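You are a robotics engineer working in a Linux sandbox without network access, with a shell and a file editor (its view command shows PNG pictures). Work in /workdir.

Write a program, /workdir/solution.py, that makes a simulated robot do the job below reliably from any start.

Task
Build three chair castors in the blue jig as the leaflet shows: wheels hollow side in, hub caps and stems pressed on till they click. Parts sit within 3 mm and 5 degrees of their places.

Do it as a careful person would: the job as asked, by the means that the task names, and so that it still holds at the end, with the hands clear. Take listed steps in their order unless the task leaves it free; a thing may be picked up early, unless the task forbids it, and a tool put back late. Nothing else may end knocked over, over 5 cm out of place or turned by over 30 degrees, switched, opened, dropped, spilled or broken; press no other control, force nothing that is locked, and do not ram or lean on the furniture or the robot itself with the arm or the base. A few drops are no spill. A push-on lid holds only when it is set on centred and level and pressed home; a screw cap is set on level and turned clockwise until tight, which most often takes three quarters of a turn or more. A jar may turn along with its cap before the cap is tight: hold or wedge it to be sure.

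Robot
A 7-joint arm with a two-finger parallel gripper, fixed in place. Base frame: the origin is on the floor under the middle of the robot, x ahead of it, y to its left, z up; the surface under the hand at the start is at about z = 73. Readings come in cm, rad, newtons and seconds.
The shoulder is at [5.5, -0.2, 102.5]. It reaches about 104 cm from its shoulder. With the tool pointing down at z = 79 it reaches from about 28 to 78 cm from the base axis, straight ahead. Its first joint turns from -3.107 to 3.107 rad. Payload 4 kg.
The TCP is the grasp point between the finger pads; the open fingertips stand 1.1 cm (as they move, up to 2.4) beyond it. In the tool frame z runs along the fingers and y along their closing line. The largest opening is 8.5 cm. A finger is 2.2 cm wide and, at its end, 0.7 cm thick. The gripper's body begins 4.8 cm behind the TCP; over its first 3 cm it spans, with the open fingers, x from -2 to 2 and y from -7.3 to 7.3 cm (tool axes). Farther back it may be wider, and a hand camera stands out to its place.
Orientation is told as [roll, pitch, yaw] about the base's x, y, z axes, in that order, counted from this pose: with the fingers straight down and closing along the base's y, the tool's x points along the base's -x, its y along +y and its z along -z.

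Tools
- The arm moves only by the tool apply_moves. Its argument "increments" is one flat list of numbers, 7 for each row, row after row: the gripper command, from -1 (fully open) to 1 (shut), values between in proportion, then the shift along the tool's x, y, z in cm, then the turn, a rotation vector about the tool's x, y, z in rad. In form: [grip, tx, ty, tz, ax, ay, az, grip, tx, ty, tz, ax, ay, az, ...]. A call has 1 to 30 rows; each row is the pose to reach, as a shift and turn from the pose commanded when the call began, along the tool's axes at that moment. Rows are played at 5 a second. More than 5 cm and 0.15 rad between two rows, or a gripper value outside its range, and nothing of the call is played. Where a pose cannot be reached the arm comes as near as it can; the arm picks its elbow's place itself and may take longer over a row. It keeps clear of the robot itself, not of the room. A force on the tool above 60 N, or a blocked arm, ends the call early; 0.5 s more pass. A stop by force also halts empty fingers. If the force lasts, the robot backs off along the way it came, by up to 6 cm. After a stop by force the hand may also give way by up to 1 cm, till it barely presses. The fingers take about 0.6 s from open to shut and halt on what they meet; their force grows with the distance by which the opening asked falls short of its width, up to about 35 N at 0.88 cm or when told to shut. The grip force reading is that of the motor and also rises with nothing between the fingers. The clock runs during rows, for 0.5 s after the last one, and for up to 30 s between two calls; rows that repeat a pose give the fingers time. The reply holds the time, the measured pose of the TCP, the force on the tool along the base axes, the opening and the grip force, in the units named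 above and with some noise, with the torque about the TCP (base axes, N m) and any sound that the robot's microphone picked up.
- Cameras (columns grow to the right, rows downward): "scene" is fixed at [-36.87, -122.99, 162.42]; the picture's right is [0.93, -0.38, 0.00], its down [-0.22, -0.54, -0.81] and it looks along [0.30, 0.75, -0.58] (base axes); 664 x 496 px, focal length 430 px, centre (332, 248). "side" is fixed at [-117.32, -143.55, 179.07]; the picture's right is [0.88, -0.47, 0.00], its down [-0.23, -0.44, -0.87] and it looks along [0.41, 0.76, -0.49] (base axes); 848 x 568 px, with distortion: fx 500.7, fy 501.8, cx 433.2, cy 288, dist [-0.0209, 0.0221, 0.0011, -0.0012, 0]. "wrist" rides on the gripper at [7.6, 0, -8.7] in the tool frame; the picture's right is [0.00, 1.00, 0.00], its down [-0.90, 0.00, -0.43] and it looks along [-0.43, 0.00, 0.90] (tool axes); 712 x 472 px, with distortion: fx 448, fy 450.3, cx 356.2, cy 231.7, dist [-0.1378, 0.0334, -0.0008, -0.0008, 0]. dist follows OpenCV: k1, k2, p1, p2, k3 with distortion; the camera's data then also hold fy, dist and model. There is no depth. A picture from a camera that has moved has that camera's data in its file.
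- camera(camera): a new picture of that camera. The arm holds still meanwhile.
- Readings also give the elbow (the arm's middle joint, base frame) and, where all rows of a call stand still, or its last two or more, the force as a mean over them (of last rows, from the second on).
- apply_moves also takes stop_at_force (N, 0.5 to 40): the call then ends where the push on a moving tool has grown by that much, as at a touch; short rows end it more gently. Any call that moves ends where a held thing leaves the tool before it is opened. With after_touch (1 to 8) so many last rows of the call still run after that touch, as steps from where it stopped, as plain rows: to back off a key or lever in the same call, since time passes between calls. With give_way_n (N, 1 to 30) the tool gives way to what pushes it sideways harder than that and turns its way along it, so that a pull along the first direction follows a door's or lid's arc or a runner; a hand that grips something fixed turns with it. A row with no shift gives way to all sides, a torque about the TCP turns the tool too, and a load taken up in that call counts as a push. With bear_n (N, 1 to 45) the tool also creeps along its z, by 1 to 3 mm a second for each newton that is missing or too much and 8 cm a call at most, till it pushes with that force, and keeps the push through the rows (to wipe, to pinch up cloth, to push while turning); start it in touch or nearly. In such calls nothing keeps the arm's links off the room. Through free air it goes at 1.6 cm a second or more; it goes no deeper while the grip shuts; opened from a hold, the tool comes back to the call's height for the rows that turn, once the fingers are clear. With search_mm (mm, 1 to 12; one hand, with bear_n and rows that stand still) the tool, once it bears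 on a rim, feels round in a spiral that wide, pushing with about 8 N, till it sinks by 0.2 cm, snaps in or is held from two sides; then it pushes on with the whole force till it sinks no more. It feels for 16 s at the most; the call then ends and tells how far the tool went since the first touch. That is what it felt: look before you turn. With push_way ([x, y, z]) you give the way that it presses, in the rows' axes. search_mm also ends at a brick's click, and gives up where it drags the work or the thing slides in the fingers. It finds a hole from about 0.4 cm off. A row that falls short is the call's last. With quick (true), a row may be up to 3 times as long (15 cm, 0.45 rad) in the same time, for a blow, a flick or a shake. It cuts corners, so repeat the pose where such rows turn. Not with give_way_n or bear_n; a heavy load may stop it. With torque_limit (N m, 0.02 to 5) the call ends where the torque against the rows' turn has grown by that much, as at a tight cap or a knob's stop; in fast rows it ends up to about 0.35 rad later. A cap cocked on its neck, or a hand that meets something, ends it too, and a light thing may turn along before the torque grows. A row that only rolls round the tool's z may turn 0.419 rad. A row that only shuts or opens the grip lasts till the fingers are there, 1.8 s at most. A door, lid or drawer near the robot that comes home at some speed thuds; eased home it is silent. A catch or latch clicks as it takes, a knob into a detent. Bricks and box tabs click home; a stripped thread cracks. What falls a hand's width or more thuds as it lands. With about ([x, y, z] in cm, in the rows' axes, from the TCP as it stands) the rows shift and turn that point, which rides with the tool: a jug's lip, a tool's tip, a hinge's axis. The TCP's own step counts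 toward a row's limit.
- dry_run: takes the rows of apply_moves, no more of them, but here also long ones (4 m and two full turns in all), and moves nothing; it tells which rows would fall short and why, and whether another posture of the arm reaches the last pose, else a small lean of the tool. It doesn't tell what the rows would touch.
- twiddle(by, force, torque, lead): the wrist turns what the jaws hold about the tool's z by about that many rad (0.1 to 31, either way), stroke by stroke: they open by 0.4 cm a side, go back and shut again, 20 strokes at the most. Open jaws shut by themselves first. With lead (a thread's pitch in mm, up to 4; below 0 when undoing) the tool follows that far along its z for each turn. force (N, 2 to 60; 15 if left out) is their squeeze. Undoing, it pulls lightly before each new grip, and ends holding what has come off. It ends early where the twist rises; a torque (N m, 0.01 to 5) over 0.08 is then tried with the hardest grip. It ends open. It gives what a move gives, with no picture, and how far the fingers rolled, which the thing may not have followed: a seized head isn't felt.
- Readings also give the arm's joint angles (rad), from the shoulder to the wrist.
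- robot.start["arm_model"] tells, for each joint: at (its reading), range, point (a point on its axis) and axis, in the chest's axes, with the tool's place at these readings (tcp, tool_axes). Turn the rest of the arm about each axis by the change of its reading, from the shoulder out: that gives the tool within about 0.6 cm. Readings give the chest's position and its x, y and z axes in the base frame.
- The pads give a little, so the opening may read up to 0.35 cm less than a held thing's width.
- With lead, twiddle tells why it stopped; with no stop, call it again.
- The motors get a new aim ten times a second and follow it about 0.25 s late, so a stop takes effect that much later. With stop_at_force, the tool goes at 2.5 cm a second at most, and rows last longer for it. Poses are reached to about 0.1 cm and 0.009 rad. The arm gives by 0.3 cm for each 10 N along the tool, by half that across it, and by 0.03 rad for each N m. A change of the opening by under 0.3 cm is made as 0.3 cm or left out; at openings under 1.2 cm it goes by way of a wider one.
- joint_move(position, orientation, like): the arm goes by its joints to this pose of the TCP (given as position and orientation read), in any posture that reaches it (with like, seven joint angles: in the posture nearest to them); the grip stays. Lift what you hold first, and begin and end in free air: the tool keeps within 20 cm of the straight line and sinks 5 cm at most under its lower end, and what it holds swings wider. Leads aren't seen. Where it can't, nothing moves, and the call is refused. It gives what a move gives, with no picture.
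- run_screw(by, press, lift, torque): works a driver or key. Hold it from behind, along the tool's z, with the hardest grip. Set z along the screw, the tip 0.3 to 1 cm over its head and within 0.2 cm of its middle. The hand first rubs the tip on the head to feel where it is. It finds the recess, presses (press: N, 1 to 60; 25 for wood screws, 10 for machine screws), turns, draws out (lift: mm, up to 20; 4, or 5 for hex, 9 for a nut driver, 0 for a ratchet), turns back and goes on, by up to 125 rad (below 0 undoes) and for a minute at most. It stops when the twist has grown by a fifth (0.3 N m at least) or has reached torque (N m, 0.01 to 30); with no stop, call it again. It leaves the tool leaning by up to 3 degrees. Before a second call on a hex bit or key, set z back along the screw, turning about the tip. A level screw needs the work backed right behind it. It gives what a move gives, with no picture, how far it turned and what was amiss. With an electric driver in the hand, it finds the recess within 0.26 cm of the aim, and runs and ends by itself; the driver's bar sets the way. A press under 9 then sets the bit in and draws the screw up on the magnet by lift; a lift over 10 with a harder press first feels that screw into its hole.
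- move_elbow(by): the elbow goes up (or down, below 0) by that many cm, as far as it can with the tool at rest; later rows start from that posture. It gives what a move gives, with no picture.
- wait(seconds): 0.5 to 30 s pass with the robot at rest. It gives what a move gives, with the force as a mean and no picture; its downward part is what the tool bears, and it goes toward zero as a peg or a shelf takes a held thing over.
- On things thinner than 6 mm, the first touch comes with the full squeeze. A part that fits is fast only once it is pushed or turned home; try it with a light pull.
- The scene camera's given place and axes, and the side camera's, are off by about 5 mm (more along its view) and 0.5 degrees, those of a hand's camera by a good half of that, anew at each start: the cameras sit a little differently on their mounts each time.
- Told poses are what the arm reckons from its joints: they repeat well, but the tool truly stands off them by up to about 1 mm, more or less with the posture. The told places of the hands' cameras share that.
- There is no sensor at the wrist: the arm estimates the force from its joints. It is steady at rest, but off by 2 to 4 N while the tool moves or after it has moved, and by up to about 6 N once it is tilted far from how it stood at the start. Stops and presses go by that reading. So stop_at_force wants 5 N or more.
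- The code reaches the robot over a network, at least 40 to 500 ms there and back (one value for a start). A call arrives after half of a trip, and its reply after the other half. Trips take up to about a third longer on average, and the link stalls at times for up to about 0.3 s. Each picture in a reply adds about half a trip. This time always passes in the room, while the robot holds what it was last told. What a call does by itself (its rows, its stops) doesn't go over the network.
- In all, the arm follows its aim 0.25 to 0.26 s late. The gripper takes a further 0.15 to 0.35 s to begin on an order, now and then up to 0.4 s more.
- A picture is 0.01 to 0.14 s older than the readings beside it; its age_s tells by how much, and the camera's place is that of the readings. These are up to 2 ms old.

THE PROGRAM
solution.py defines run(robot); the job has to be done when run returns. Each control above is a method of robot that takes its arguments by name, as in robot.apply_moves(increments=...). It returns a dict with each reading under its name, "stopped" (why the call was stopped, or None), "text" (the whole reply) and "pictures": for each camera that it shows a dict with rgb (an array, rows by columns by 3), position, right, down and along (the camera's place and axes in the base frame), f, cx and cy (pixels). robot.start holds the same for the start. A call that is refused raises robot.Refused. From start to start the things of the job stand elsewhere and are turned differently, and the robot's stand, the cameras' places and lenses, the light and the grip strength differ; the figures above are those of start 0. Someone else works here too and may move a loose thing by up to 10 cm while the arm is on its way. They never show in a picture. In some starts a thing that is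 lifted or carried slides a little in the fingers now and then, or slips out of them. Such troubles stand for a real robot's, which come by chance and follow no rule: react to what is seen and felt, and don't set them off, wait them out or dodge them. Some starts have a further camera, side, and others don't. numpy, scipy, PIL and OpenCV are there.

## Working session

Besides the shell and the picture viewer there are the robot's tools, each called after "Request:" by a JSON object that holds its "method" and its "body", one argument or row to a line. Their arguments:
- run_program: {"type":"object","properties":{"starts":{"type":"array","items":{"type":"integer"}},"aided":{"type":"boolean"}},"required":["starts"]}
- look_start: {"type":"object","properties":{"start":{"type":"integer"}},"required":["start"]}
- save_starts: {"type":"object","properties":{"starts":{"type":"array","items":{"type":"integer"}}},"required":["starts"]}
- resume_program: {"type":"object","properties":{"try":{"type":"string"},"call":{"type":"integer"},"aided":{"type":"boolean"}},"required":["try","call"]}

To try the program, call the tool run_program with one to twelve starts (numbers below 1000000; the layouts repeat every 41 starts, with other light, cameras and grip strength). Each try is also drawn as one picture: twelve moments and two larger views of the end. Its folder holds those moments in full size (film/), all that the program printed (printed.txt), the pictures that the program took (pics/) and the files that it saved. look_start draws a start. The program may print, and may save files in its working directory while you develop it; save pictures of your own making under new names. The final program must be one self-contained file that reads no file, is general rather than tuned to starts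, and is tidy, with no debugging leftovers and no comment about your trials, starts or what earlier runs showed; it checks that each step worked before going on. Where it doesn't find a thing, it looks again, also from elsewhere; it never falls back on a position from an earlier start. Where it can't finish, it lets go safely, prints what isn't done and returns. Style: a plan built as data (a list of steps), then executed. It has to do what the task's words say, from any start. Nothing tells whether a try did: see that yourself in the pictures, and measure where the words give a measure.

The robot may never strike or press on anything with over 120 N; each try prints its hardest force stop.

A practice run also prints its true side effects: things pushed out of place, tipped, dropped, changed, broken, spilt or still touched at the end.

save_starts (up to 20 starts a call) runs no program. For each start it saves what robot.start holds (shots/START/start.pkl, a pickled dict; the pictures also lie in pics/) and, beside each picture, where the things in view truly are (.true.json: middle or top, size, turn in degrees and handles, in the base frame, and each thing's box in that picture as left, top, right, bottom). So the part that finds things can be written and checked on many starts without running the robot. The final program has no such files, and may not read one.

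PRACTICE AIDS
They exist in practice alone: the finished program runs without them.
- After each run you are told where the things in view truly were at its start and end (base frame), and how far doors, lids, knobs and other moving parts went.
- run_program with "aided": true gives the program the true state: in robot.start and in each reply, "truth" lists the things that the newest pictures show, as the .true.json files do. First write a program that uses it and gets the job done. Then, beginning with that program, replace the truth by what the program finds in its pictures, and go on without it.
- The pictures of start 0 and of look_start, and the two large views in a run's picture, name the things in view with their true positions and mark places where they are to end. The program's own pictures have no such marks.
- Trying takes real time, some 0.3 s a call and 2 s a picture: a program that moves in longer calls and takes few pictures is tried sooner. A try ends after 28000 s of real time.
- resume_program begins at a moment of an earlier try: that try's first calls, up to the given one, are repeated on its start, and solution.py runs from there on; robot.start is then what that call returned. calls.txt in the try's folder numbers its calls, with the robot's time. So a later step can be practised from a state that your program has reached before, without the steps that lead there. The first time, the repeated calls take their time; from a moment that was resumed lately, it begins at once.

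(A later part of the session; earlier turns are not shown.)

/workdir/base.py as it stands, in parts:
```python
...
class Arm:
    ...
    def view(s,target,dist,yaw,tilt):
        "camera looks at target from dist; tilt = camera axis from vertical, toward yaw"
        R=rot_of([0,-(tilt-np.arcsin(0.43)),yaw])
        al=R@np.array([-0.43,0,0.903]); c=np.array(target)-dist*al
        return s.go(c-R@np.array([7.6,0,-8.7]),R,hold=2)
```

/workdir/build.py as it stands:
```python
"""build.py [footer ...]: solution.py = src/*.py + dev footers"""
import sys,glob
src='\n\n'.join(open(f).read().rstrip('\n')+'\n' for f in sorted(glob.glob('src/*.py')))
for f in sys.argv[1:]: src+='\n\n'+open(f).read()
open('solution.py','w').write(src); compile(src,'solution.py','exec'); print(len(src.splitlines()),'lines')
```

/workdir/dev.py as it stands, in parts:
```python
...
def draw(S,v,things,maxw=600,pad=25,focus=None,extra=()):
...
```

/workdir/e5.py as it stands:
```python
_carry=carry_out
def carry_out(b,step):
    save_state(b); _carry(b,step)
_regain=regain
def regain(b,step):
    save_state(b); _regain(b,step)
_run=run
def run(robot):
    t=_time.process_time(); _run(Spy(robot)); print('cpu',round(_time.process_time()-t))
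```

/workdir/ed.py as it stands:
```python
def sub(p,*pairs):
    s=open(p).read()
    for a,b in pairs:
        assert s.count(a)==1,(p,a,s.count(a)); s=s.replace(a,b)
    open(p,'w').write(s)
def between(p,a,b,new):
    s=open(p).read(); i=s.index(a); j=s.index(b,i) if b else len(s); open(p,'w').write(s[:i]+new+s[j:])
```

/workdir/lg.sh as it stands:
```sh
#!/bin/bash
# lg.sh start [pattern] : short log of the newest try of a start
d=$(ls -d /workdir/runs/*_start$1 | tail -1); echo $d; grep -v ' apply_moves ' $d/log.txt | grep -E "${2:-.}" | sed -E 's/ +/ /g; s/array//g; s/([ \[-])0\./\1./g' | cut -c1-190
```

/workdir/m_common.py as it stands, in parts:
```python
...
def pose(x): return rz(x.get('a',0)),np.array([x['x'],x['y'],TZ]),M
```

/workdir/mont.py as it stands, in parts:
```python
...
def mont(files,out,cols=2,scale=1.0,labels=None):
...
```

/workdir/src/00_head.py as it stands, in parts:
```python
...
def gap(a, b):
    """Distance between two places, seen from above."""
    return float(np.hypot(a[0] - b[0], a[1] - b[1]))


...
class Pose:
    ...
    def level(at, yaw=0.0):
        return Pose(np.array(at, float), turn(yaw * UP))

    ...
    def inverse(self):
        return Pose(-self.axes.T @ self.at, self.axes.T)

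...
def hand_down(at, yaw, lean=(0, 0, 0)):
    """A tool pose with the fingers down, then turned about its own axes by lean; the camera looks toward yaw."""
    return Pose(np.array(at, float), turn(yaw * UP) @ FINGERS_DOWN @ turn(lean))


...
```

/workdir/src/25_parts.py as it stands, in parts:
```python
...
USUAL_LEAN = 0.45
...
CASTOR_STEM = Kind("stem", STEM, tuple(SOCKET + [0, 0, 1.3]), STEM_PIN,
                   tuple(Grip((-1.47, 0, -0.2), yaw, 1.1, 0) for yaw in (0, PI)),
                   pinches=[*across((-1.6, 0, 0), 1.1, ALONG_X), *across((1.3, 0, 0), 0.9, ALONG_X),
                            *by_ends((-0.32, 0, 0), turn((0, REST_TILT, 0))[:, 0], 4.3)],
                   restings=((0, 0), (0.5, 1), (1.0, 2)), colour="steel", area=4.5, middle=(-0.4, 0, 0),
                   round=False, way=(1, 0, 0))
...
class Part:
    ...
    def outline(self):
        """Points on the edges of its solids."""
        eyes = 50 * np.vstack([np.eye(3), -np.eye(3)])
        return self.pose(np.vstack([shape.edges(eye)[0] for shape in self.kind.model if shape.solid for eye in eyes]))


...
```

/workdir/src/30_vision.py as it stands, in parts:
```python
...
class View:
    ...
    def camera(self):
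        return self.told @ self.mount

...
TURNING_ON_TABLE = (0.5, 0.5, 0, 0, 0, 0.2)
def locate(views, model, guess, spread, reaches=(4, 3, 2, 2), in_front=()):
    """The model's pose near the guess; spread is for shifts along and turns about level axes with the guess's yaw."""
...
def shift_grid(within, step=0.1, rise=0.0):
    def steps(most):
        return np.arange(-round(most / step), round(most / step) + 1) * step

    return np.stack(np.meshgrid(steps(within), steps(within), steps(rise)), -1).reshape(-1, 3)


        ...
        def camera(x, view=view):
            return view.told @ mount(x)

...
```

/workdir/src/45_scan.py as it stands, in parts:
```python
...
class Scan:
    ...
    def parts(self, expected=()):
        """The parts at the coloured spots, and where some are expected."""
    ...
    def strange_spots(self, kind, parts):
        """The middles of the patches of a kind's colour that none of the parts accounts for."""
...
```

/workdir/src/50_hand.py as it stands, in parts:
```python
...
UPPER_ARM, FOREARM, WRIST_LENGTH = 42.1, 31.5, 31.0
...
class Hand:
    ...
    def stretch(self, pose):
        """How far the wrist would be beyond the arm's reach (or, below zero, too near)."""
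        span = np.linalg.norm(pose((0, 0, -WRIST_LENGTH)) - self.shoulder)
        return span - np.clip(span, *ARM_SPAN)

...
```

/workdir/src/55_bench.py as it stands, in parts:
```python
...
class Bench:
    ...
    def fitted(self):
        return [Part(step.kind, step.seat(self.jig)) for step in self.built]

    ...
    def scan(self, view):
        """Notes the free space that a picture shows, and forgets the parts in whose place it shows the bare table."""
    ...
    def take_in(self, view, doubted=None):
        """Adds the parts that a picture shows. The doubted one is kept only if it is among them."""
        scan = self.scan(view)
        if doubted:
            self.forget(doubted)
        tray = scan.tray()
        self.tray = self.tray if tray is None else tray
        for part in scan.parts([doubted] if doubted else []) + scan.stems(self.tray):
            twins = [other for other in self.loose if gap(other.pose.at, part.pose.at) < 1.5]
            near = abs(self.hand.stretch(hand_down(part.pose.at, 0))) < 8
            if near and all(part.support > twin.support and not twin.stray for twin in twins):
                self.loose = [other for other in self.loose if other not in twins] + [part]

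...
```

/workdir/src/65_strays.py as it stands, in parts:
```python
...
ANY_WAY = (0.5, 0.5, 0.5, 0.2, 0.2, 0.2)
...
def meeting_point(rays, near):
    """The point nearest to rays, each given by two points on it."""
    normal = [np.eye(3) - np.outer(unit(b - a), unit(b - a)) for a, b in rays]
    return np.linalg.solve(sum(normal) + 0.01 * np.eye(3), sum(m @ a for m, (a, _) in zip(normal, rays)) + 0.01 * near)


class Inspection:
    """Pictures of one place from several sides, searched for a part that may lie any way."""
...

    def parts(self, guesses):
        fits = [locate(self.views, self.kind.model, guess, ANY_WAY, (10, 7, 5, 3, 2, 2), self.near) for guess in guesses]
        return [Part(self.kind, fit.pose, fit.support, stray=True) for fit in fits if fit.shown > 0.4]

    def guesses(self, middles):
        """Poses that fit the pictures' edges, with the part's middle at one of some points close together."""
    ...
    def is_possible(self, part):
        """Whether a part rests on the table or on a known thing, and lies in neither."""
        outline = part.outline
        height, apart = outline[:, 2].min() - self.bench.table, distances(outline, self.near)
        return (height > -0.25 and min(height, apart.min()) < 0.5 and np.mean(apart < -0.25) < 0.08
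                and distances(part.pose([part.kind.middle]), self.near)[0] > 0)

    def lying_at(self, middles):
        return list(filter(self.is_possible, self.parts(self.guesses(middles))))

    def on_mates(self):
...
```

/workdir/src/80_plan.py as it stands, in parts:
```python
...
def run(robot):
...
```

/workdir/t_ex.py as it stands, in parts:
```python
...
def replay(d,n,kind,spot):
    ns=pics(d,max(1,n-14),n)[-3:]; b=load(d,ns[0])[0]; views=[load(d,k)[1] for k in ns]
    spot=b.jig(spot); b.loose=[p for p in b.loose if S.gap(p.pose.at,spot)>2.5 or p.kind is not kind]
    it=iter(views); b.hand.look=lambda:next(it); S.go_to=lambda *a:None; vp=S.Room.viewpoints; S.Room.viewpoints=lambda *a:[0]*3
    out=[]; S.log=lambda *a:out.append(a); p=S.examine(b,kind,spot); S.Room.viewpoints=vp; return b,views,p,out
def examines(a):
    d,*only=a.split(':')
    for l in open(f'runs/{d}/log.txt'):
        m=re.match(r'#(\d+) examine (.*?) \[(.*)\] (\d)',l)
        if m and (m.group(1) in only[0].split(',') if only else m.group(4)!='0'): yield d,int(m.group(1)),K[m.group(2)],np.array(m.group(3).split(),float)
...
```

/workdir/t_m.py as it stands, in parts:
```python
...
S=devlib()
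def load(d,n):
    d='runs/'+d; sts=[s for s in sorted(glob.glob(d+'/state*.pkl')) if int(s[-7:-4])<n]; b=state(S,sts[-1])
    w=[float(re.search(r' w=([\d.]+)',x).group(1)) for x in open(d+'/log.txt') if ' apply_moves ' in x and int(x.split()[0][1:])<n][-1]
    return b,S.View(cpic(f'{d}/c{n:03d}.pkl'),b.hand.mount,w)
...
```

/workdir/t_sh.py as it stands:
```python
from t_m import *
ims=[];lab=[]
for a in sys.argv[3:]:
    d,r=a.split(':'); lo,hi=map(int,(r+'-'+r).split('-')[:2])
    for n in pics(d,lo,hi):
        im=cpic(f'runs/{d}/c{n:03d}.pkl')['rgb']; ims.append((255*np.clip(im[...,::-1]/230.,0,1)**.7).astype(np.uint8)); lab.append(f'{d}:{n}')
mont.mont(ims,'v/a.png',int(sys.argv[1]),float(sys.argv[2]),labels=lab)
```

```bash
cd /workdir; python t_sh.py 4 0.45 041_start176:321-343 041_start176:359-362 041_start176:377-380; grep -E '^#(34[0-3]) ' runs/041_start176/log.txt | cut -c1-220
```

```text
#340 apply_moves t=663.2 {'stop_at_force': 7.0} p=[40.3, -72.19, 75.85] o=[-0.183, -0.276, -0.091] f=[0.8, 2.0, 3.5] w=3.36 g=0.6 q=[-1.1, 1.3, 0.3, 0.5, -0.5, 1.1, -1.9]  
#341 down [ 0.017 -0.001  0.004] 0.53 1.0 [0.104 0.016 0.172]
#342 apply_moves t=665.0 {} p=[40.27, -72.15, 75.62] o=[-0.18, -0.274, -0.091] f=[1.5, 0.5, 1.5] w=0.0 g=33.0 q=[-1.1, 1.3, 0.3, 0.5, -0.5, 1.1, -1.9] stopped in row 2: the held thing left the too {'stopped in row 2': 't
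#342 shut 0.0 [0.13  0.004 0.14 ]
#343 apply_moves t=666.5 {} p=[40.26, -72.2, 75.83] o=[-0.182, -0.274, -0.091] f=[-0.1, -1.2, 3.2] w=3.4 g=0.1 q=[-1.1, 1.3, 0.3, 0.5, -0.5, 1.1, -1.9]  
#343 MISHAP the fingers did not close on the hub cap
```

View /workdir/v/a.png

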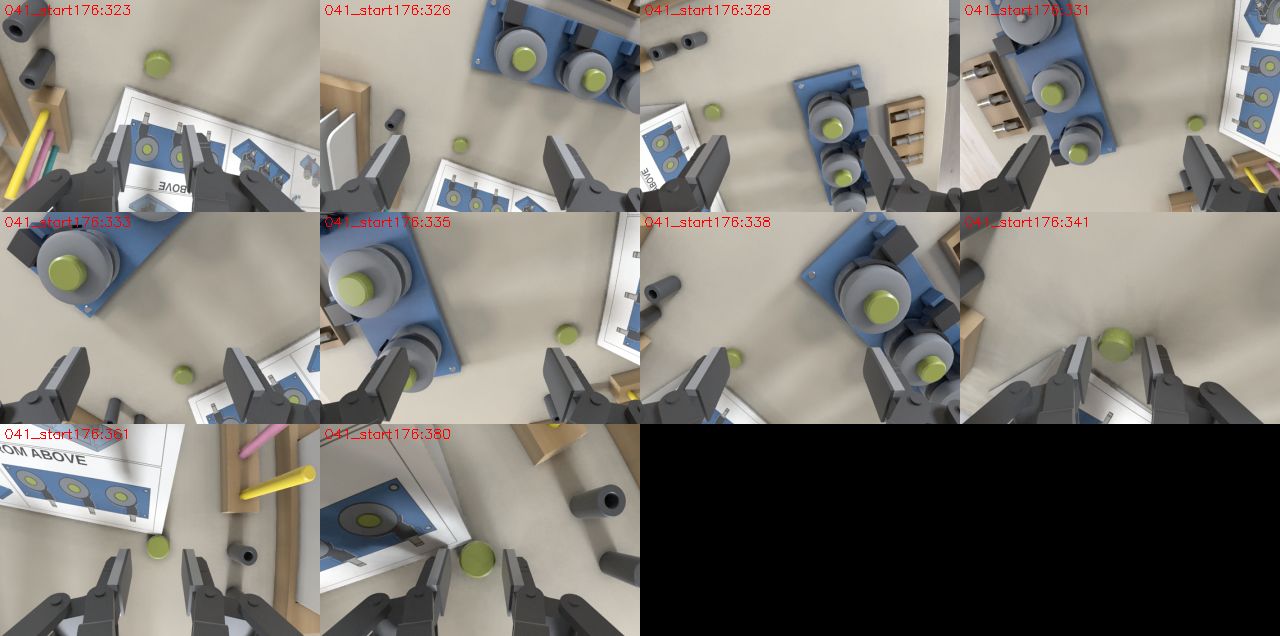

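```bash
cd /workdir; cat > t_q.py <<'E'
from t_m import *
d='041_start176'; K=S.HUB_CAP
b,v=load(d,323); sc=b.scan(v); print([(p.kind.name,round(p.support,2),round(b.hand.stretch(S.hand_down(p.pose.at,0)),1)) for p in sc.parts()])
b=load(d,333)[0]; views=[load(d,n)[1] for n in (333,335,338)]; scans=[b.scan(v) for v in views]
spot=b.jig((16.384,-12.11,-.2)); rays=[(sc.view.camera.at,sorted(sc.strange_spots(K,b.loose+b.fitted()),key=lambda o:S.gap(o,spot))[0]) for sc in scans]
I=S.Inspection(b,K,scans,S.meeting_point(rays,spot)); print(b.jig.inverse()(I.spot))
ps=I.parts(I.guesses(I.spot+S.shift_grid(.9,.177,.8)))
for p in ps: print(b.jig.inverse()(p.pose(K.middle)),round(np.degrees(p.pose.lean)),round(p.outline[:,2].min()-b.table,2),round(p.support,2),I.is_possible(p))
g=S.Pose.level((*I.spot[:2],b.table))
for vs in [views]+[[v] for v in views]:
    f=S.locate(vs,K.model,g,S.ON_TABLE,(10,7,5,3,2,2)); print(b.jig.inverse()(f.pose.at),round(f.support,2))
mont.mont([draw(S,v,[ps[0].thing],maxw=300) for v in views],'v/a.png',3,1)
E
python t_q.py
```

```text
[('hub cap', 0.91, np.float64(8.7))]
[ 16.453 -11.834  -0.48 ]
[ 16.76  -12.05   -0.654] 9 -0.14 0.71 True
[ 16.759 -12.048  -0.649] 9 -0.14 0.72 True
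[ 16.764 -12.054  -0.651] 10 -0.15 0.74 True
[ 16.756 -12.047  -0.651] 9 -0.14 0.71 True
[ 16.756 -12.05   -0.65 ] 9 -0.14 0.72 True
[ 16.762 -12.054  -0.653] 10 -0.15 0.72 True
[ 16.68  -12.042  -0.643] 50 -0.68 0.65 False
[ 16.764 -12.052  -0.653] 10 -0.15 0.72 True
[ 16.769 -12.073  -0.775] 179 -0.11 0.73 True
[ 16.769 -12.072  -0.775] 179 -0.11 0.73 True
[ 16.767 -12.073  -0.775] 179 -0.11 0.73 True
[ 16.81  -12.135  -1.2  ] 0.79
[ 16.848 -12.131  -1.2  ] 0.92
[ 16.794 -12.137  -1.2  ] 0.93
[ 16.866 -12.053  -1.2  ] 0.83
```

```bash
cd /workdir; cat > p_.py <<'E'
from ed import *
sub('src/55_bench.py',("near = abs(self.hand.stretch(hand_down(part.pose.at, 0))) < 8","near = abs(self.hand.stretch(hand_down(part.pose.at, 0))) < WRIST_LENGTH * np.sin(USUAL_LEAN)"))
sub('src/65_strays.py',
('''    def parts(self, guesses):
        fits = [locate(self.views, self.kind.model, guess, ANY_WAY, (10, 7, 5, 3, 2, 2), self.near) for guess in guesses]
''','''    def parts(self, guesses, spread=ANY_WAY):
        fits = [locate(self.views, self.kind.model, guess, spread, (10, 7, 5, 3, 2, 2), self.near) for guess in guesses]
'''),
('''    def lying_at(self, middles):
        return list(filter(self.is_possible, self.parts(self.guesses(middles))))
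''','''    def levelled(self, part):
        """The part standing flat on the table, if the pictures bear that out about as well; else as it is."""
        if part.pose.lean < USUAL_LEAN and self.kind is not CASTOR_STEM:
            guess = Pose.level((*part.pose.at[:2], self.bench.table), part.pose.yaw)
            for level in filter(self.is_possible, self.parts([guess], TURNING_ON_TABLE)):
                if level.support > part.support - 0.04:
                    return level
        return part

    def lying_at(self, middles):
        return list(filter(self.is_possible, map(self.levelled, self.parts(self.guesses(middles)))))
'''))
E
python p_.py; grep -l "examine" runs/0{1,2,3}*/log.txt | sed 's/runs.//; s/.log.txt//' | tr '\n' ' '; timeout 500 python t_ex.py 041_start176 041_start174 041_start172 | cut -c1-190
```

```text
017_start1 017_start3 017_start6 017_start8 017_start9 020_start2 020_start8 021_start2 021_start8 022_start10 022_start13 022_start15 022_start9 023_start10 023_start17 023_start6 023_start9 024_start43 024_start48 024_start52 024_start53 024_start54 024_start55 024_start56 024_start57 024_start60 025_start55 028_start10 028_start13 028_start15 028_start2 028_start4 028_start9 029_start13 030_start4 031_start10 031_start46 031_start49 031_start50 031_start58 031_start9 032_start101 032_start82 032_start83 032_start85 032_start89 032_start93 032_start96 032_start98 033_start83 034_start124 034_start125 034_start127 034_start129 034_start130 034_start132 034_start133 035_start124 035_start134 036_start125 Traceback (most recent call last):
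  File "/workdir/t_ex.py", line 19, in <module>
    t=time.time(); b,views,p,out=replay(d,n,kind,spot); s=f'{d} {n} {kind.name} {out[0][-1]} -> {out[-1][2:] if len(out)>1 else None} {time.time()-t:.0f}s'
                                 ~~~~~~^^^^^^^^^^^^^^^
  File "/workdir/t_ex.py", line 6, in replay
    ns=pics(d,max(1,n-14),n)[-3:]; b=load(d,ns[0])[0]; views=[load(d,k)[1] for k in ns]
                                     ~~~~^^^^^^^^^
  File "/workdir/t_m.py", line 5, in load
    d='runs/'+d; sts=[s for s in sorted(glob.glob(d+'/state*.pkl')) if int(s[-7:-4])<n]; b=state(S,sts[-1])
                                                                                                   ~~~^^^^
IndexError: list index out of range
```

```bash
cd /workdir; sed -i 's/if int(s\[-7:-4\])<n\]; b=state/if int(s[-7:-4])<n] or sorted(glob.glob(d+"\/state*.pkl"))[:1]; b=state/' t_m.py
cat > t_rg.py <<'E'
# regression of examines: t_rg.py out run...
from t_ex import *
import os
for a in sys.argv[2:]:
    for d,n,kind,spot in examines(a):
        try: b,views,p,out=replay(d,n,kind,spot)
        except Exception as e: print(d,n,kind.name,'ERR',type(e).__name__,file=open(sys.argv[1],'a')); continue
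        f=out[-1][2] if len(out)>1 else None
        print(d,n,kind.name.replace(' ','_'),out[0][-1],'YES' if p else 'no',*([] if not f else [np.round(f[0],1).tolist(),f[1],f[3]]),file=open(sys.argv[1],'a'))
E
R=$(grep -l "examine" runs/0{28,29,3?,4?}_*/log.txt | sed 's/runs.//; s/.log.txt//' | tr '\n' ' ')
rm -f rg_new.txt rg_old.txt; mkdir -p /tmp/old; cp *.py /tmp/old/; rm -rf /tmp/old/src; cp -r src_old4 /tmp/old/src; ln -sfn /workdir/runs /tmp/old/runs; ln -sfn /workdir/shots /tmp/old/shots
export OMP_NUM_THREADS=1 OPENBLAS_NUM_THREADS=1
(cd /tmp/old; timeout 560 python t_rg.py /workdir/rg_old.txt $R) & timeout 560 python t_rg.py rg_new.txt $R; wait; wc -l rg_*.txt; diff rg_old.txt rg_new.txt | grep '^[<>]' | sort -k2,3 -s | head -70
```

```text
  41 rg_new.txt
  43 rg_old.txt
  84 total
< 028_start10 109 axle 2 YES [7.0, 2.8, 0.0] 85 0.76
> 028_start10 109 axle 3 YES [7.0, 2.8, 0.0] 85 0.76
< 028_start10 168 axle 3 YES [11.1, -9.9, -0.9] 0 0.87
> 028_start10 168 axle 3 YES [11.1, -10.0, -1.0] 0 0.88
< 028_start10 242 lower_wheel 3 YES [6.5, 11.7, 0.8] 24 0.88
> 028_start10 242 lower_wheel 3 YES [6.5, 11.7, 0.8] 24 0.89
< 028_start10 371 body 3 YES [8.5, 1.6, -0.2] 1 0.7
> 028_start10 371 body 3 YES [8.5, 1.6, -0.2] 0 0.69
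< 028_start10 462 upper_wheel 3 YES [8.8, 20.9, -0.4] 1 0.76
> 028_start10 462 upper_wheel 3 YES [8.8, 20.9, -0.3] 0 0.74
< 028_start10 496 upper_wheel 3 YES [-13.0, 27.4, -0.3] 1 0.76
> 028_start10 496 upper_wheel 3 YES [-13.0, 27.4, -0.3] 0 0.76
< 028_start13 159 axle 3 YES [10.7, 18.4, -0.9] 0 0.8
> 028_start13 159 axle 3 YES [10.7, 18.4, -1.0] 0 0.8
< 028_start13 451 body 3 YES [10.6, 9.4, -0.2] 0 0.71
> 028_start13 451 body 3 YES [10.6, 9.4, -0.2] 0 0.72
< 028_start13 505 upper_wheel 3 YES [4.7, 22.6, -0.4] 1 0.71
> 028_start13 505 upper_wheel 3 YES [4.6, 22.6, -0.3] 0 0.69
< 028_start13 690 hub_cap 3 YES [5.4, 21.8, -0.7] 11 0.64
> 028_start13 690 hub_cap 3 YES [5.4, 21.8, -0.7] 0 0.63
< 028_start13 933 stem 0 no [-1.6, 10.8, 2.2] 43 0.43
< 028_start13 967 stem 0 no [3.3, -8.6, 1.7] 35 0.33
```

```bash
cd /workdir; python build.py devhead.py e5.py; rm -rf runs/00[1-9]_* runs/01[0-6]_*; du -sh runs
```

```text
2168 lines
18G	runs
```

Request:
{"method": "run_program", "body": {
  "starts": [172,176,180,181,182,183,205,206,207,208,209,210]
}}

```text
start 172: the program ran to its end; ended at 598 s after 324 calls; force stops 0; side effects: none; picture: runs/042_start172/film.png
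truly, at the start (base frame, cm): 
truly, at the end (base frame, cm): axle pin middle [48.5, -7.0, 76.7], turned 169.0 degrees; castor wheel middle [48.6, -7.0, 75.1], turned -145.0 degrees; castor wheel middle [48.5, -7.0, 78.0], turned -84.0 degrees; castor body middle [47.1, -15.8, 76.6], turned -90.0 degrees; axle pin middle [48.6, -15.5, 76.7], turned 101.0 degrees; castor wheel middle [48.6, -24.0, 75.1], turned -68.0 degrees; castor wheel middle [48.6, -15.5, 78.0], turned -90.0 degrees; castor body middle [47.1, -24.3, 76.6], turned -90.0 degrees; axle pin middle [48.5, -24.0, 76.7], turned -36.0 degrees; castor wheel middle [48.6, -15.5, 75.1], turned 27.0 degrees; castor wheel middle [48.6, -24.0, 78.0], turned -60.0 degrees; castor body middle [47.1, -7.3, 76.6], turned -89.0 degrees; hub cap middle [48.5, -7.0, 79.5], turned 14.0 degrees; castor stem middle [42.9, -8.9, 76.6], turned -89.0 degrees; hub cap middle [48.5, -24.0, 79.5], turned 179.0 degrees; castor stem middle [42.9, -17.4, 76.6], turned -90.0 degrees
All three castors are built.
cpu 36

start 176: the program ran to its end; ended at 651 s after 344 calls; force stops 0; side effects: none; picture: runs/042_start176/film.png
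truly, at the start (base frame, cm): 
truly, at the end (base frame, cm): axle pin middle [31.5, -58.3, 76.7], turned -70.0 degrees; castor wheel middle [37.6, -52.3, 75.1], turned -122.0 degrees; castor wheel middle [37.6, -52.3, 78.0], turned -119.0 degrees; castor body middle [30.3, -57.5, 76.6], turned -135.0 degrees; axle pin middle [37.6, -52.3, 76.7], turned 36.0 degrees; castor wheel middle [43.5, -46.3, 75.1], turned -50.0 degrees; castor wheel middle [31.6, -58.3, 78.0], turned -135.0 degrees; castor body middle [36.3, -51.5, 76.6], turned -135.0 degrees; axle pin middle [43.5, -46.3, 76.7], turned 158.0 degrees; castor wheel middle [31.5, -58.3, 75.1], turned 57.0 degrees; castor wheel middle [43.5, -46.3, 78.0], turned 85.0 degrees; castor body middle [42.3, -45.5, 76.6], turned -135.0 degrees; hub cap middle [43.5, -46.3, 79.5], turned 102.0 degrees; castor stem middle [26.2, -55.7, 76.6], turned -135.0 degrees; hub cap middle [31.5, -58.3, 79.5], turned 166.0 degrees; castor stem middle [32.2, -49.7, 76.6], turned -135.0 degrees
At the lower wheel of castor 1: the fingers met something on the way down.
All three castors are built.
cpu 33

start 180: the program ran to its end; ended at 554 s after 311 calls; force stops 0; side effects: none; picture: runs/042_start180/film.png
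truly, at the start (base frame, cm): 
truly, at the end (base frame, cm): axle pin middle [58.6, -20.5, 76.7], turned 56.0 degrees; castor wheel middle [58.5, -20.5, 75.1], turned -73.0 degrees; castor wheel middle [58.5, -12.0, 78.0], turned -36.0 degrees; castor body middle [57.1, -29.3, 76.6], turned -90.0 degrees; axle pin middle [58.5, -12.0, 76.7], turned -31.0 degrees; castor wheel middle [58.6, -29.0, 75.1], turned -86.0 degrees; castor wheel middle [58.5, -20.5, 78.0], turned -73.0 degrees; castor body middle [57.1, -12.3, 76.6], turned -90.0 degrees; axle pin middle [58.6, -29.0, 76.7], turned 147.0 degrees; castor wheel middle [58.6, -11.9, 75.1], turned -4.0 degrees; castor wheel middle [58.5, -29.0, 78.0], turned -62.0 degrees; castor body middle [57.1, -20.8, 76.6], turned -90.0 degrees; hub cap middle [58.6, -20.5, 79.5], turned -26.0 degrees; castor stem middle [52.9, -13.9, 76.6], turned -90.0 degrees; hub cap middle [58.6, -29.0, 79.5], turned -33.0 degrees; castor stem middle [52.9, -22.5, 76.6], turned -90.0 degrees
All three castors are built.
cpu 32

start 181: the program ran to its end; ended at 801 s after 389 calls; force stops 0; side effects: none; picture: runs/042_start181/film.png
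truly, at the start (base frame, cm): 
truly, at the end (base frame, cm): axle pin middle [48.5, -25.5, 76.7], turned -137.0 degrees; castor wheel middle [48.5, -34.0, 75.1], turned -137.0 degrees; castor wheel middle [48.5, -25.5, 78.0], turned -11.0 degrees; castor body middle [47.1, -34.3, 76.6], turned -90.0 degrees; axle pin middle [48.6, -34.0, 76.7], turned -80.0 degrees; castor wheel middle [48.5, -25.5, 75.1], turned 20.0 degrees; castor wheel middle [48.6, -16.9, 78.0], turned -73.0 degrees; castor body middle [47.1, -25.8, 76.6], turned -90.0 degrees; axle pin middle [48.5, -17.0, 76.7], turned 153.0 degrees; castor wheel middle [48.5, -17.0, 75.1], turned 34.0 degrees; castor wheel middle [48.6, -34.0, 78.0], turned -76.0 degrees; castor body middle [47.1, -17.3, 76.6], turned -89.0 degrees; hub cap middle [48.6, -34.0, 79.5], turned -83.0 degrees; castor stem middle [42.9, -18.9, 76.6], turned -89.0 degrees; hub cap middle [48.5, -17.0, 79.5], turned 27.0 degrees; castor stem middle [42.9, -27.4, 76.6], turned -90.0 degrees
At the axle of castor 3: the axle slipped out.
All three castors are built.
cpu 44

start 182: the program ran to its end; ended at 666 s after 322 calls; force stops 0; side effects: none; picture: runs/042_start182/film.png
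truly, at the start (base frame, cm): 
truly, at the end (base frame, cm): axle pin middle [43.5, -30.5, 76.7], turned 179.0 degrees; castor wheel middle [43.6, -22.0, 75.1], turned -79.0 degrees; castor wheel middle [43.5, -22.0, 78.0], turned -75.0 degrees; castor body middle [42.1, -22.3, 76.6], turned -90.0 degrees; axle pin middle [43.5, -22.0, 76.7], turned -100.0 degrees; castor wheel middle [43.6, -38.9, 75.1], turned 34.0 degrees; castor wheel middle [43.6, -38.9, 78.0], turned -79.0 degrees; castor body middle [42.1, -30.8, 76.6], turned -90.0 degrees; axle pin middle [43.6, -38.9, 76.7], turned 56.0 degrees; castor wheel middle [43.5, -30.5, 75.1], turned 164.0 degrees; castor wheel middle [43.5, -30.5, 78.0], turned -62.0 degrees; castor body middle [42.1, -39.3, 76.6], turned -90.0 degrees; hub cap middle [43.6, -38.9, 79.5], turned 162.0 degrees; castor stem middle [37.9, -32.4, 76.6], turned -90.0 degrees; hub cap middle [43.5, -30.5, 79.5], turned -134.0 degrees; castor stem middle [37.9, -40.9, 76.6], turned -90.0 degrees
All three castors are built.
cpu 31

start 183: the program ran to its end; ended at 631 s after 328 calls; force stops 0; side effects: none; picture: runs/042_start183/film.png
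truly, at the start (base frame, cm): 
truly, at the end (base frame, cm): axle pin middle [29.4, -39.2, 76.7], turned -95.0 degrees; castor wheel middle [23.4, -45.3, 75.1], turned 51.0 degrees; castor wheel middle [23.4, -45.3, 78.0], turned -133.0 degrees; castor body middle [22.2, -44.5, 76.6], turned -135.0 degrees; axle pin middle [17.4, -51.3, 76.7], turned -54.0 degrees; castor wheel middle [29.4, -39.3, 75.1], turned 52.0 degrees; castor wheel middle [29.4, -39.2, 78.0], turned -116.0 degrees; castor body middle [28.2, -38.5, 76.6], turned -135.0 degrees; axle pin middle [23.4, -45.3, 76.7], turned -102.0 degrees; castor wheel middle [17.4, -51.3, 75.1], turned -137.0 degrees; castor wheel middle [17.4, -51.3, 78.0], turned -129.0 degrees; castor body middle [16.2, -50.5, 76.6], turned -135.0 degrees; hub cap middle [29.4, -39.2, 79.5], turned -166.0 degrees; castor stem middle [12.1, -48.6, 76.6], turned -135.0 degrees; hub cap middle [23.4, -45.3, 79.5], turned -41.0 degrees; castor stem middle [18.0, -42.7, 76.6], turned -135.0 degrees
All three castors are built.
cpu 29

start 205: the program ran to its end; ended at 706 s after 373 calls; force stops 0; side effects: none; picture: runs/042_start205/film.png
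truly, at the start (base frame, cm): 
truly, at the end (base frame, cm): axle pin middle [43.5, -22.0, 76.7], turned -74.0 degrees; castor wheel middle [43.6, -30.5, 75.1], turned -125.0 degrees; castor wheel middle [43.5, -21.9, 78.0], turned -52.0 degrees; castor body middle [42.1, -30.8, 76.6], turned -89.0 degrees; axle pin middle [43.5, -39.0, 76.7], turned -30.0 degrees; castor wheel middle [43.6, -21.9, 75.1], turned 68.0 degrees; castor wheel middle [43.6, -30.5, 78.0], turned -78.0 degrees; castor body middle [42.1, -39.3, 76.6], turned -90.0 degrees; axle pin middle [43.5, -30.5, 76.7], turned -58.0 degrees; castor wheel middle [43.6, -39.0, 75.1], turned -4.0 degrees; castor wheel middle [43.6, -39.0, 78.0], turned -75.0 degrees; castor body middle [42.1, -22.3, 76.6], turned -90.0 degrees; hub cap middle [43.5, -22.0, 79.5], turned 137.0 degrees; castor stem middle [37.9, -32.5, 76.6], turned -89.0 degrees; hub cap middle [43.6, -30.5, 79.5], turned 154.0 degrees; castor stem middle [37.9, -40.9, 76.6], turned -90.0 degrees
At the lower wheel of castor 1: the lower wheel slipped out.
At the body of castor 1: the fingers met something on the way down.
All three castors are built.
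cpu 47

start 206: the program ran to its end; ended at 700 s after 375 calls; force stops 0; side effects: none; picture: runs/042_start206/film.png
truly, at the start (base frame, cm): 
truly, at the end (base frame, cm): axle pin middle [34.0, -48.8, 76.7], turned -64.0 degrees; castor wheel middle [34.0, -48.8, 75.1], turned -148.0 degrees; castor wheel middle [40.1, -42.8, 78.0], turned -128.0 degrees; castor body middle [32.8, -48.0, 76.6], turned -135.0 degrees; axle pin middle [40.0, -42.8, 76.7], turned 146.0 degrees; castor wheel middle [28.0, -54.8, 75.1], turned -118.0 degrees; castor wheel middle [34.0, -48.8, 78.0], turned -140.0 degrees; castor body middle [38.8, -42.0, 76.6], turned -135.0 degrees; axle pin middle [28.0, -54.8, 76.7], turned -114.0 degrees; castor wheel middle [40.0, -42.8, 75.1], turned -16.0 degrees; castor wheel middle [28.0, -54.8, 78.0], turned -135.0 degrees; castor body middle [26.7, -54.0, 76.6], turned -135.0 degrees; hub cap middle [28.0, -54.8, 79.5], turned 104.0 degrees; castor stem middle [22.7, -52.2, 76.6], turned -135.0 degrees; hub cap middle [40.0, -42.8, 79.5], turned -63.0 degrees; castor stem middle [28.7, -46.1, 76.6], turned -135.0 degrees
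At the axle of castor 2: the axle slipped out.
All three castors are built.
cpu 44

start 207: the program ran to its end; ended at 700 s after 340 calls; force stops 0; side effects: none; picture: runs/042_start207/film.png
truly, at the start (base frame, cm): 
truly, at the end (base frame, cm): axle pin middle [23.4, -59.4, 76.7], turned 93.0 degrees; castor wheel middle [23.4, -59.4, 75.1], turned 77.0 degrees; castor wheel middle [29.4, -53.4, 78.0], turned -119.0 degrees; castor body middle [22.1, -58.6, 76.6], turned -135.0 degrees; axle pin middle [17.4, -65.4, 76.7], turned 144.0 degrees; castor wheel middle [29.4, -53.4, 75.1], turned 144.0 degrees; castor wheel middle [23.4, -59.4, 78.0], turned -102.0 degrees; castor body middle [28.2, -52.6, 76.6], turned -135.0 degrees; axle pin middle [29.4, -53.4, 76.7], turned 162.0 degrees; castor wheel middle [17.4, -65.5, 75.1], turned -19.0 degrees; castor wheel middle [17.4, -65.4, 78.0], turned -123.0 degrees; castor body middle [16.2, -64.7, 76.6], turned -135.0 degrees; hub cap middle [23.4, -59.4, 79.5], turned 170.0 degrees; castor stem middle [12.1, -62.8, 76.6], turned -135.0 degrees; hub cap middle [29.4, -53.4, 79.5], turned 9.0 degrees; castor stem middle [18.1, -56.8, 76.6], turned -135.0 degrees
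At the upper wheel of castor 3: the upper wheel slipped out.
All three castors are built.
cpu 32

start 208: the program ran to its end; ended at 572 s after 319 calls; force stops 0; side effects: none; picture: runs/042_start208/film.png
truly, at the start (base frame, cm): 
truly, at the end (base frame, cm): axle pin middle [43.6, -34.0, 76.7], turned -57.0 degrees; castor wheel middle [43.6, -17.0, 75.1], turned 150.0 degrees; castor wheel middle [43.5, -17.0, 78.0], turned -86.0 degrees; castor body middle [42.1, -34.3, 76.6], turned -90.0 degrees; axle pin middle [43.5, -17.0, 76.7], turned -148.0 degrees; castor wheel middle [43.6, -33.9, 75.1], turned -58.0 degrees; castor wheel middle [43.5, -25.5, 78.0], turned -70.0 degrees; castor body middle [42.1, -17.3, 76.6], turned -90.0 degrees; axle pin middle [43.5, -25.5, 76.7], turned 145.0 degrees; castor wheel middle [43.5, -25.5, 75.1], turned -23.0 degrees; castor wheel middle [43.6, -33.9, 78.0], turned -78.0 degrees; castor body middle [42.1, -25.8, 76.6], turned -90.0 degrees; hub cap middle [43.6, -25.5, 79.5], turned -66.0 degrees; castor stem middle [37.9, -18.9, 76.6], turned -90.0 degrees; hub cap middle [43.6, -34.0, 79.5], turned -90.0 degrees; castor stem middle [37.9, -35.9, 76.6], turned -90.0 degrees
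All three castors are built.
cpu 33

start 209: the program ran to its end; ended at 665 s after 323 calls; force stops 0; side effects: none; picture: runs/042_start209/film.png
truly, at the start (base frame, cm): 
truly, at the end (base frame, cm): axle pin middle [40.0, -42.8, 76.7], turned 9.0 degrees; castor wheel middle [28.0, -54.8, 75.1], turned -144.0 degrees; castor wheel middle [40.0, -42.8, 78.0], turned -143.0 degrees; castor body middle [26.8, -54.0, 76.6], turned -135.0 degrees; axle pin middle [34.0, -48.8, 76.7], turned 125.0 degrees; castor wheel middle [34.0, -48.8, 75.1], turned 13.0 degrees; castor wheel middle [28.0, -54.8, 78.0], turned -138.0 degrees; castor body middle [38.8, -42.0, 76.6], turned -135.0 degrees; axle pin middle [28.0, -54.8, 76.7], turned -101.0 degrees; castor wheel middle [40.0, -42.8, 75.1], turned -49.0 degrees; castor wheel middle [34.0, -48.8, 78.0], turned -95.0 degrees; castor body middle [32.8, -48.0, 76.6], turned -135.0 degrees; hub cap middle [34.0, -48.8, 79.5], turned -60.0 degrees; castor stem middle [28.7, -46.2, 76.6], turned -135.0 degrees; hub cap middle [28.0, -54.8, 79.5], turned -140.0 degrees; castor stem middle [34.7, -40.1, 76.6], turned -135.0 degrees
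At the hub cap of castor 1: the hub cap slipped out.
All three castors are built.
cpu 33

start 210: the program ran to its end; ended at 576 s after 331 calls; force stops 0; side effects: none; picture: runs/042_start210/film.png
truly, at the start (base frame, cm): 
truly, at the end (base frame, cm): axle pin middle [32.9, -49.9, 76.7], turned -79.0 degrees; castor wheel middle [20.9, -61.9, 75.1], turned 40.0 degrees; castor wheel middle [32.9, -49.9, 78.0], turned -119.0 degrees; castor body middle [19.7, -61.1, 76.6], turned -135.0 degrees; axle pin middle [20.9, -61.9, 76.7], turned -126.0 degrees; castor wheel middle [32.9, -49.9, 75.1], turned -138.0 degrees; castor wheel middle [20.9, -61.9, 78.0], turned 132.0 degrees; castor body middle [25.7, -55.1, 76.6], turned -135.0 degrees; axle pin middle [26.9, -55.9, 76.7], turned -124.0 degrees; castor wheel middle [26.9, -55.9, 75.1], turned -143.0 degrees; castor wheel middle [26.9, -55.8, 78.0], turned -134.0 degrees; castor body middle [31.7, -49.1, 76.6], turned -135.0 degrees; hub cap middle [20.9, -61.9, 79.5], turned 37.0 degrees; castor stem middle [27.6, -47.3, 76.6], turned -135.0 degrees; hub cap middle [26.9, -55.9, 79.5], turned 8.0 degrees; castor stem middle [15.6, -59.2, 76.6], turned -135.0 degrees
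All three castors are built.
cpu 29
```

```bash
cd /workdir; for s in 176 205 207 209; do echo "== $s"; ./lg.sh $s | grep -v -e move_elbow -e 'TEXT out of' | grep -B3 -A6 MISHAP | cut -c1-140; done
```

```text
== 176
#72 above lower wheel of castor 1 5.5 0 (([.027, .029, . ]), .87)
#72 cheapest the lower wheel .08
 TEXT stopped in row 19: the force on the tool changed by as much as was asked; the commanded pose now lies on the row's line, as far along 
#73 MISHAP the fingers met something on the way down
#75 after [. . .] [ . . -.] .0 .0
#77 after [ .027 -.005 -.04 ] [-.002 .002 -. ] .91 .84
#93 examine lower wheel [-7.054 15.779 -.2 ] 3
#93 found lower wheel (([-6.979, 15.876, -.28 ]), 1, np.float64(0.04), .88)
#93 cheapest the lower wheel .04
#96 above lower wheel of castor 1 5.5 0 (([-.039, .018, . ]), .86)
== 205
#71 shut 5.45 [-.011 .015 .015]
#71 cheapest the seat .29
 TEXT stopped in row 8: the held thing left the tool; the commanded pose is now the measured one
#72 MISHAP the lower wheel slipped out
#74 after [-.001 .049 .02 ] [-.003 .001 . ] .92 .86
#75 after [.015 .033 .019] [-.001 .001 . ] .94 .86
#90 examine lower wheel [ 1.102 16.135 -.2 ] 3
#90 found lower wheel (([ 1.031, 16.383, -.258]), 1, np.float64(0.06), .89)
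#90 cheapest the lower wheel .07
#93 above lower wheel of castor 1 5.5 0 (([-.003, .044, . ]), .95)
--
#137 above body of castor 1 4.8 0 (([-.026, -. , . ]), .85)
#137 cheapest the body .83
 TEXT stopped in row 17: the force on the tool changed by as much as was asked; the commanded pose now lies on the row's line, as far along 
#138 MISHAP the fingers met something on the way down
#157 examine body [16.995 11.721 -.2 ] 3
#157 found body (([18.239, 12.15 , -.16 ]), 0, np.float64(0.0), .83)
#157 cheapest the body 1.18
#160 above body of castor 1 4.8 0 (([-.01 , .033, . ]), .85)
#160 cheapest the body 1.18
#162 down [-.005 -. . ] .74 1.0 [-.097 .037 -.067]
== 207
#188 shut 5.43 [-.008 -.021 .042]
#188 cheapest the seat .07
 TEXT stopped in row 5: the held thing left the tool; the commanded pose is now the measured one
#189 MISHAP the upper wheel slipped out
#205 examine upper wheel [-12.26 27.743 -.2 ] 3
#205 found upper wheel (([-12.336, 27.897, -.345]), 0, np.float64(0.0), .71)
#205 cheapest the upper wheel .02
#210 down [ .023 -.017 .015] .75 1.0 [ .047 -.004 -.108]
#211 shut 5.49 [-.02 .017 -.123]
#211 cheapest the seat .08
== 209
#189 shut 2.37 [-.095 -.046 -.051]
#189 cheapest the seat .81
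 TEXT stopped in row 5: the held thing left the tool; the commanded pose is now the measured one
#190 MISHAP the hub cap slipped out
#205 examine hub cap [ -3.096 -15.752 -.2 ] 3
#205 found hub cap (([ -3.271, -15.938, -.7 ]), 0, np.float64(0.0), .73)
#205 cheapest the hub cap .48
#208 above hub cap of castor 1 2.4 0 (([-.041, .09 , . ]), .83)
#208 cheapest the hub cap .85
#210 down [.093 .01 . ] .73 1.0 [. .008 .01 ]
```

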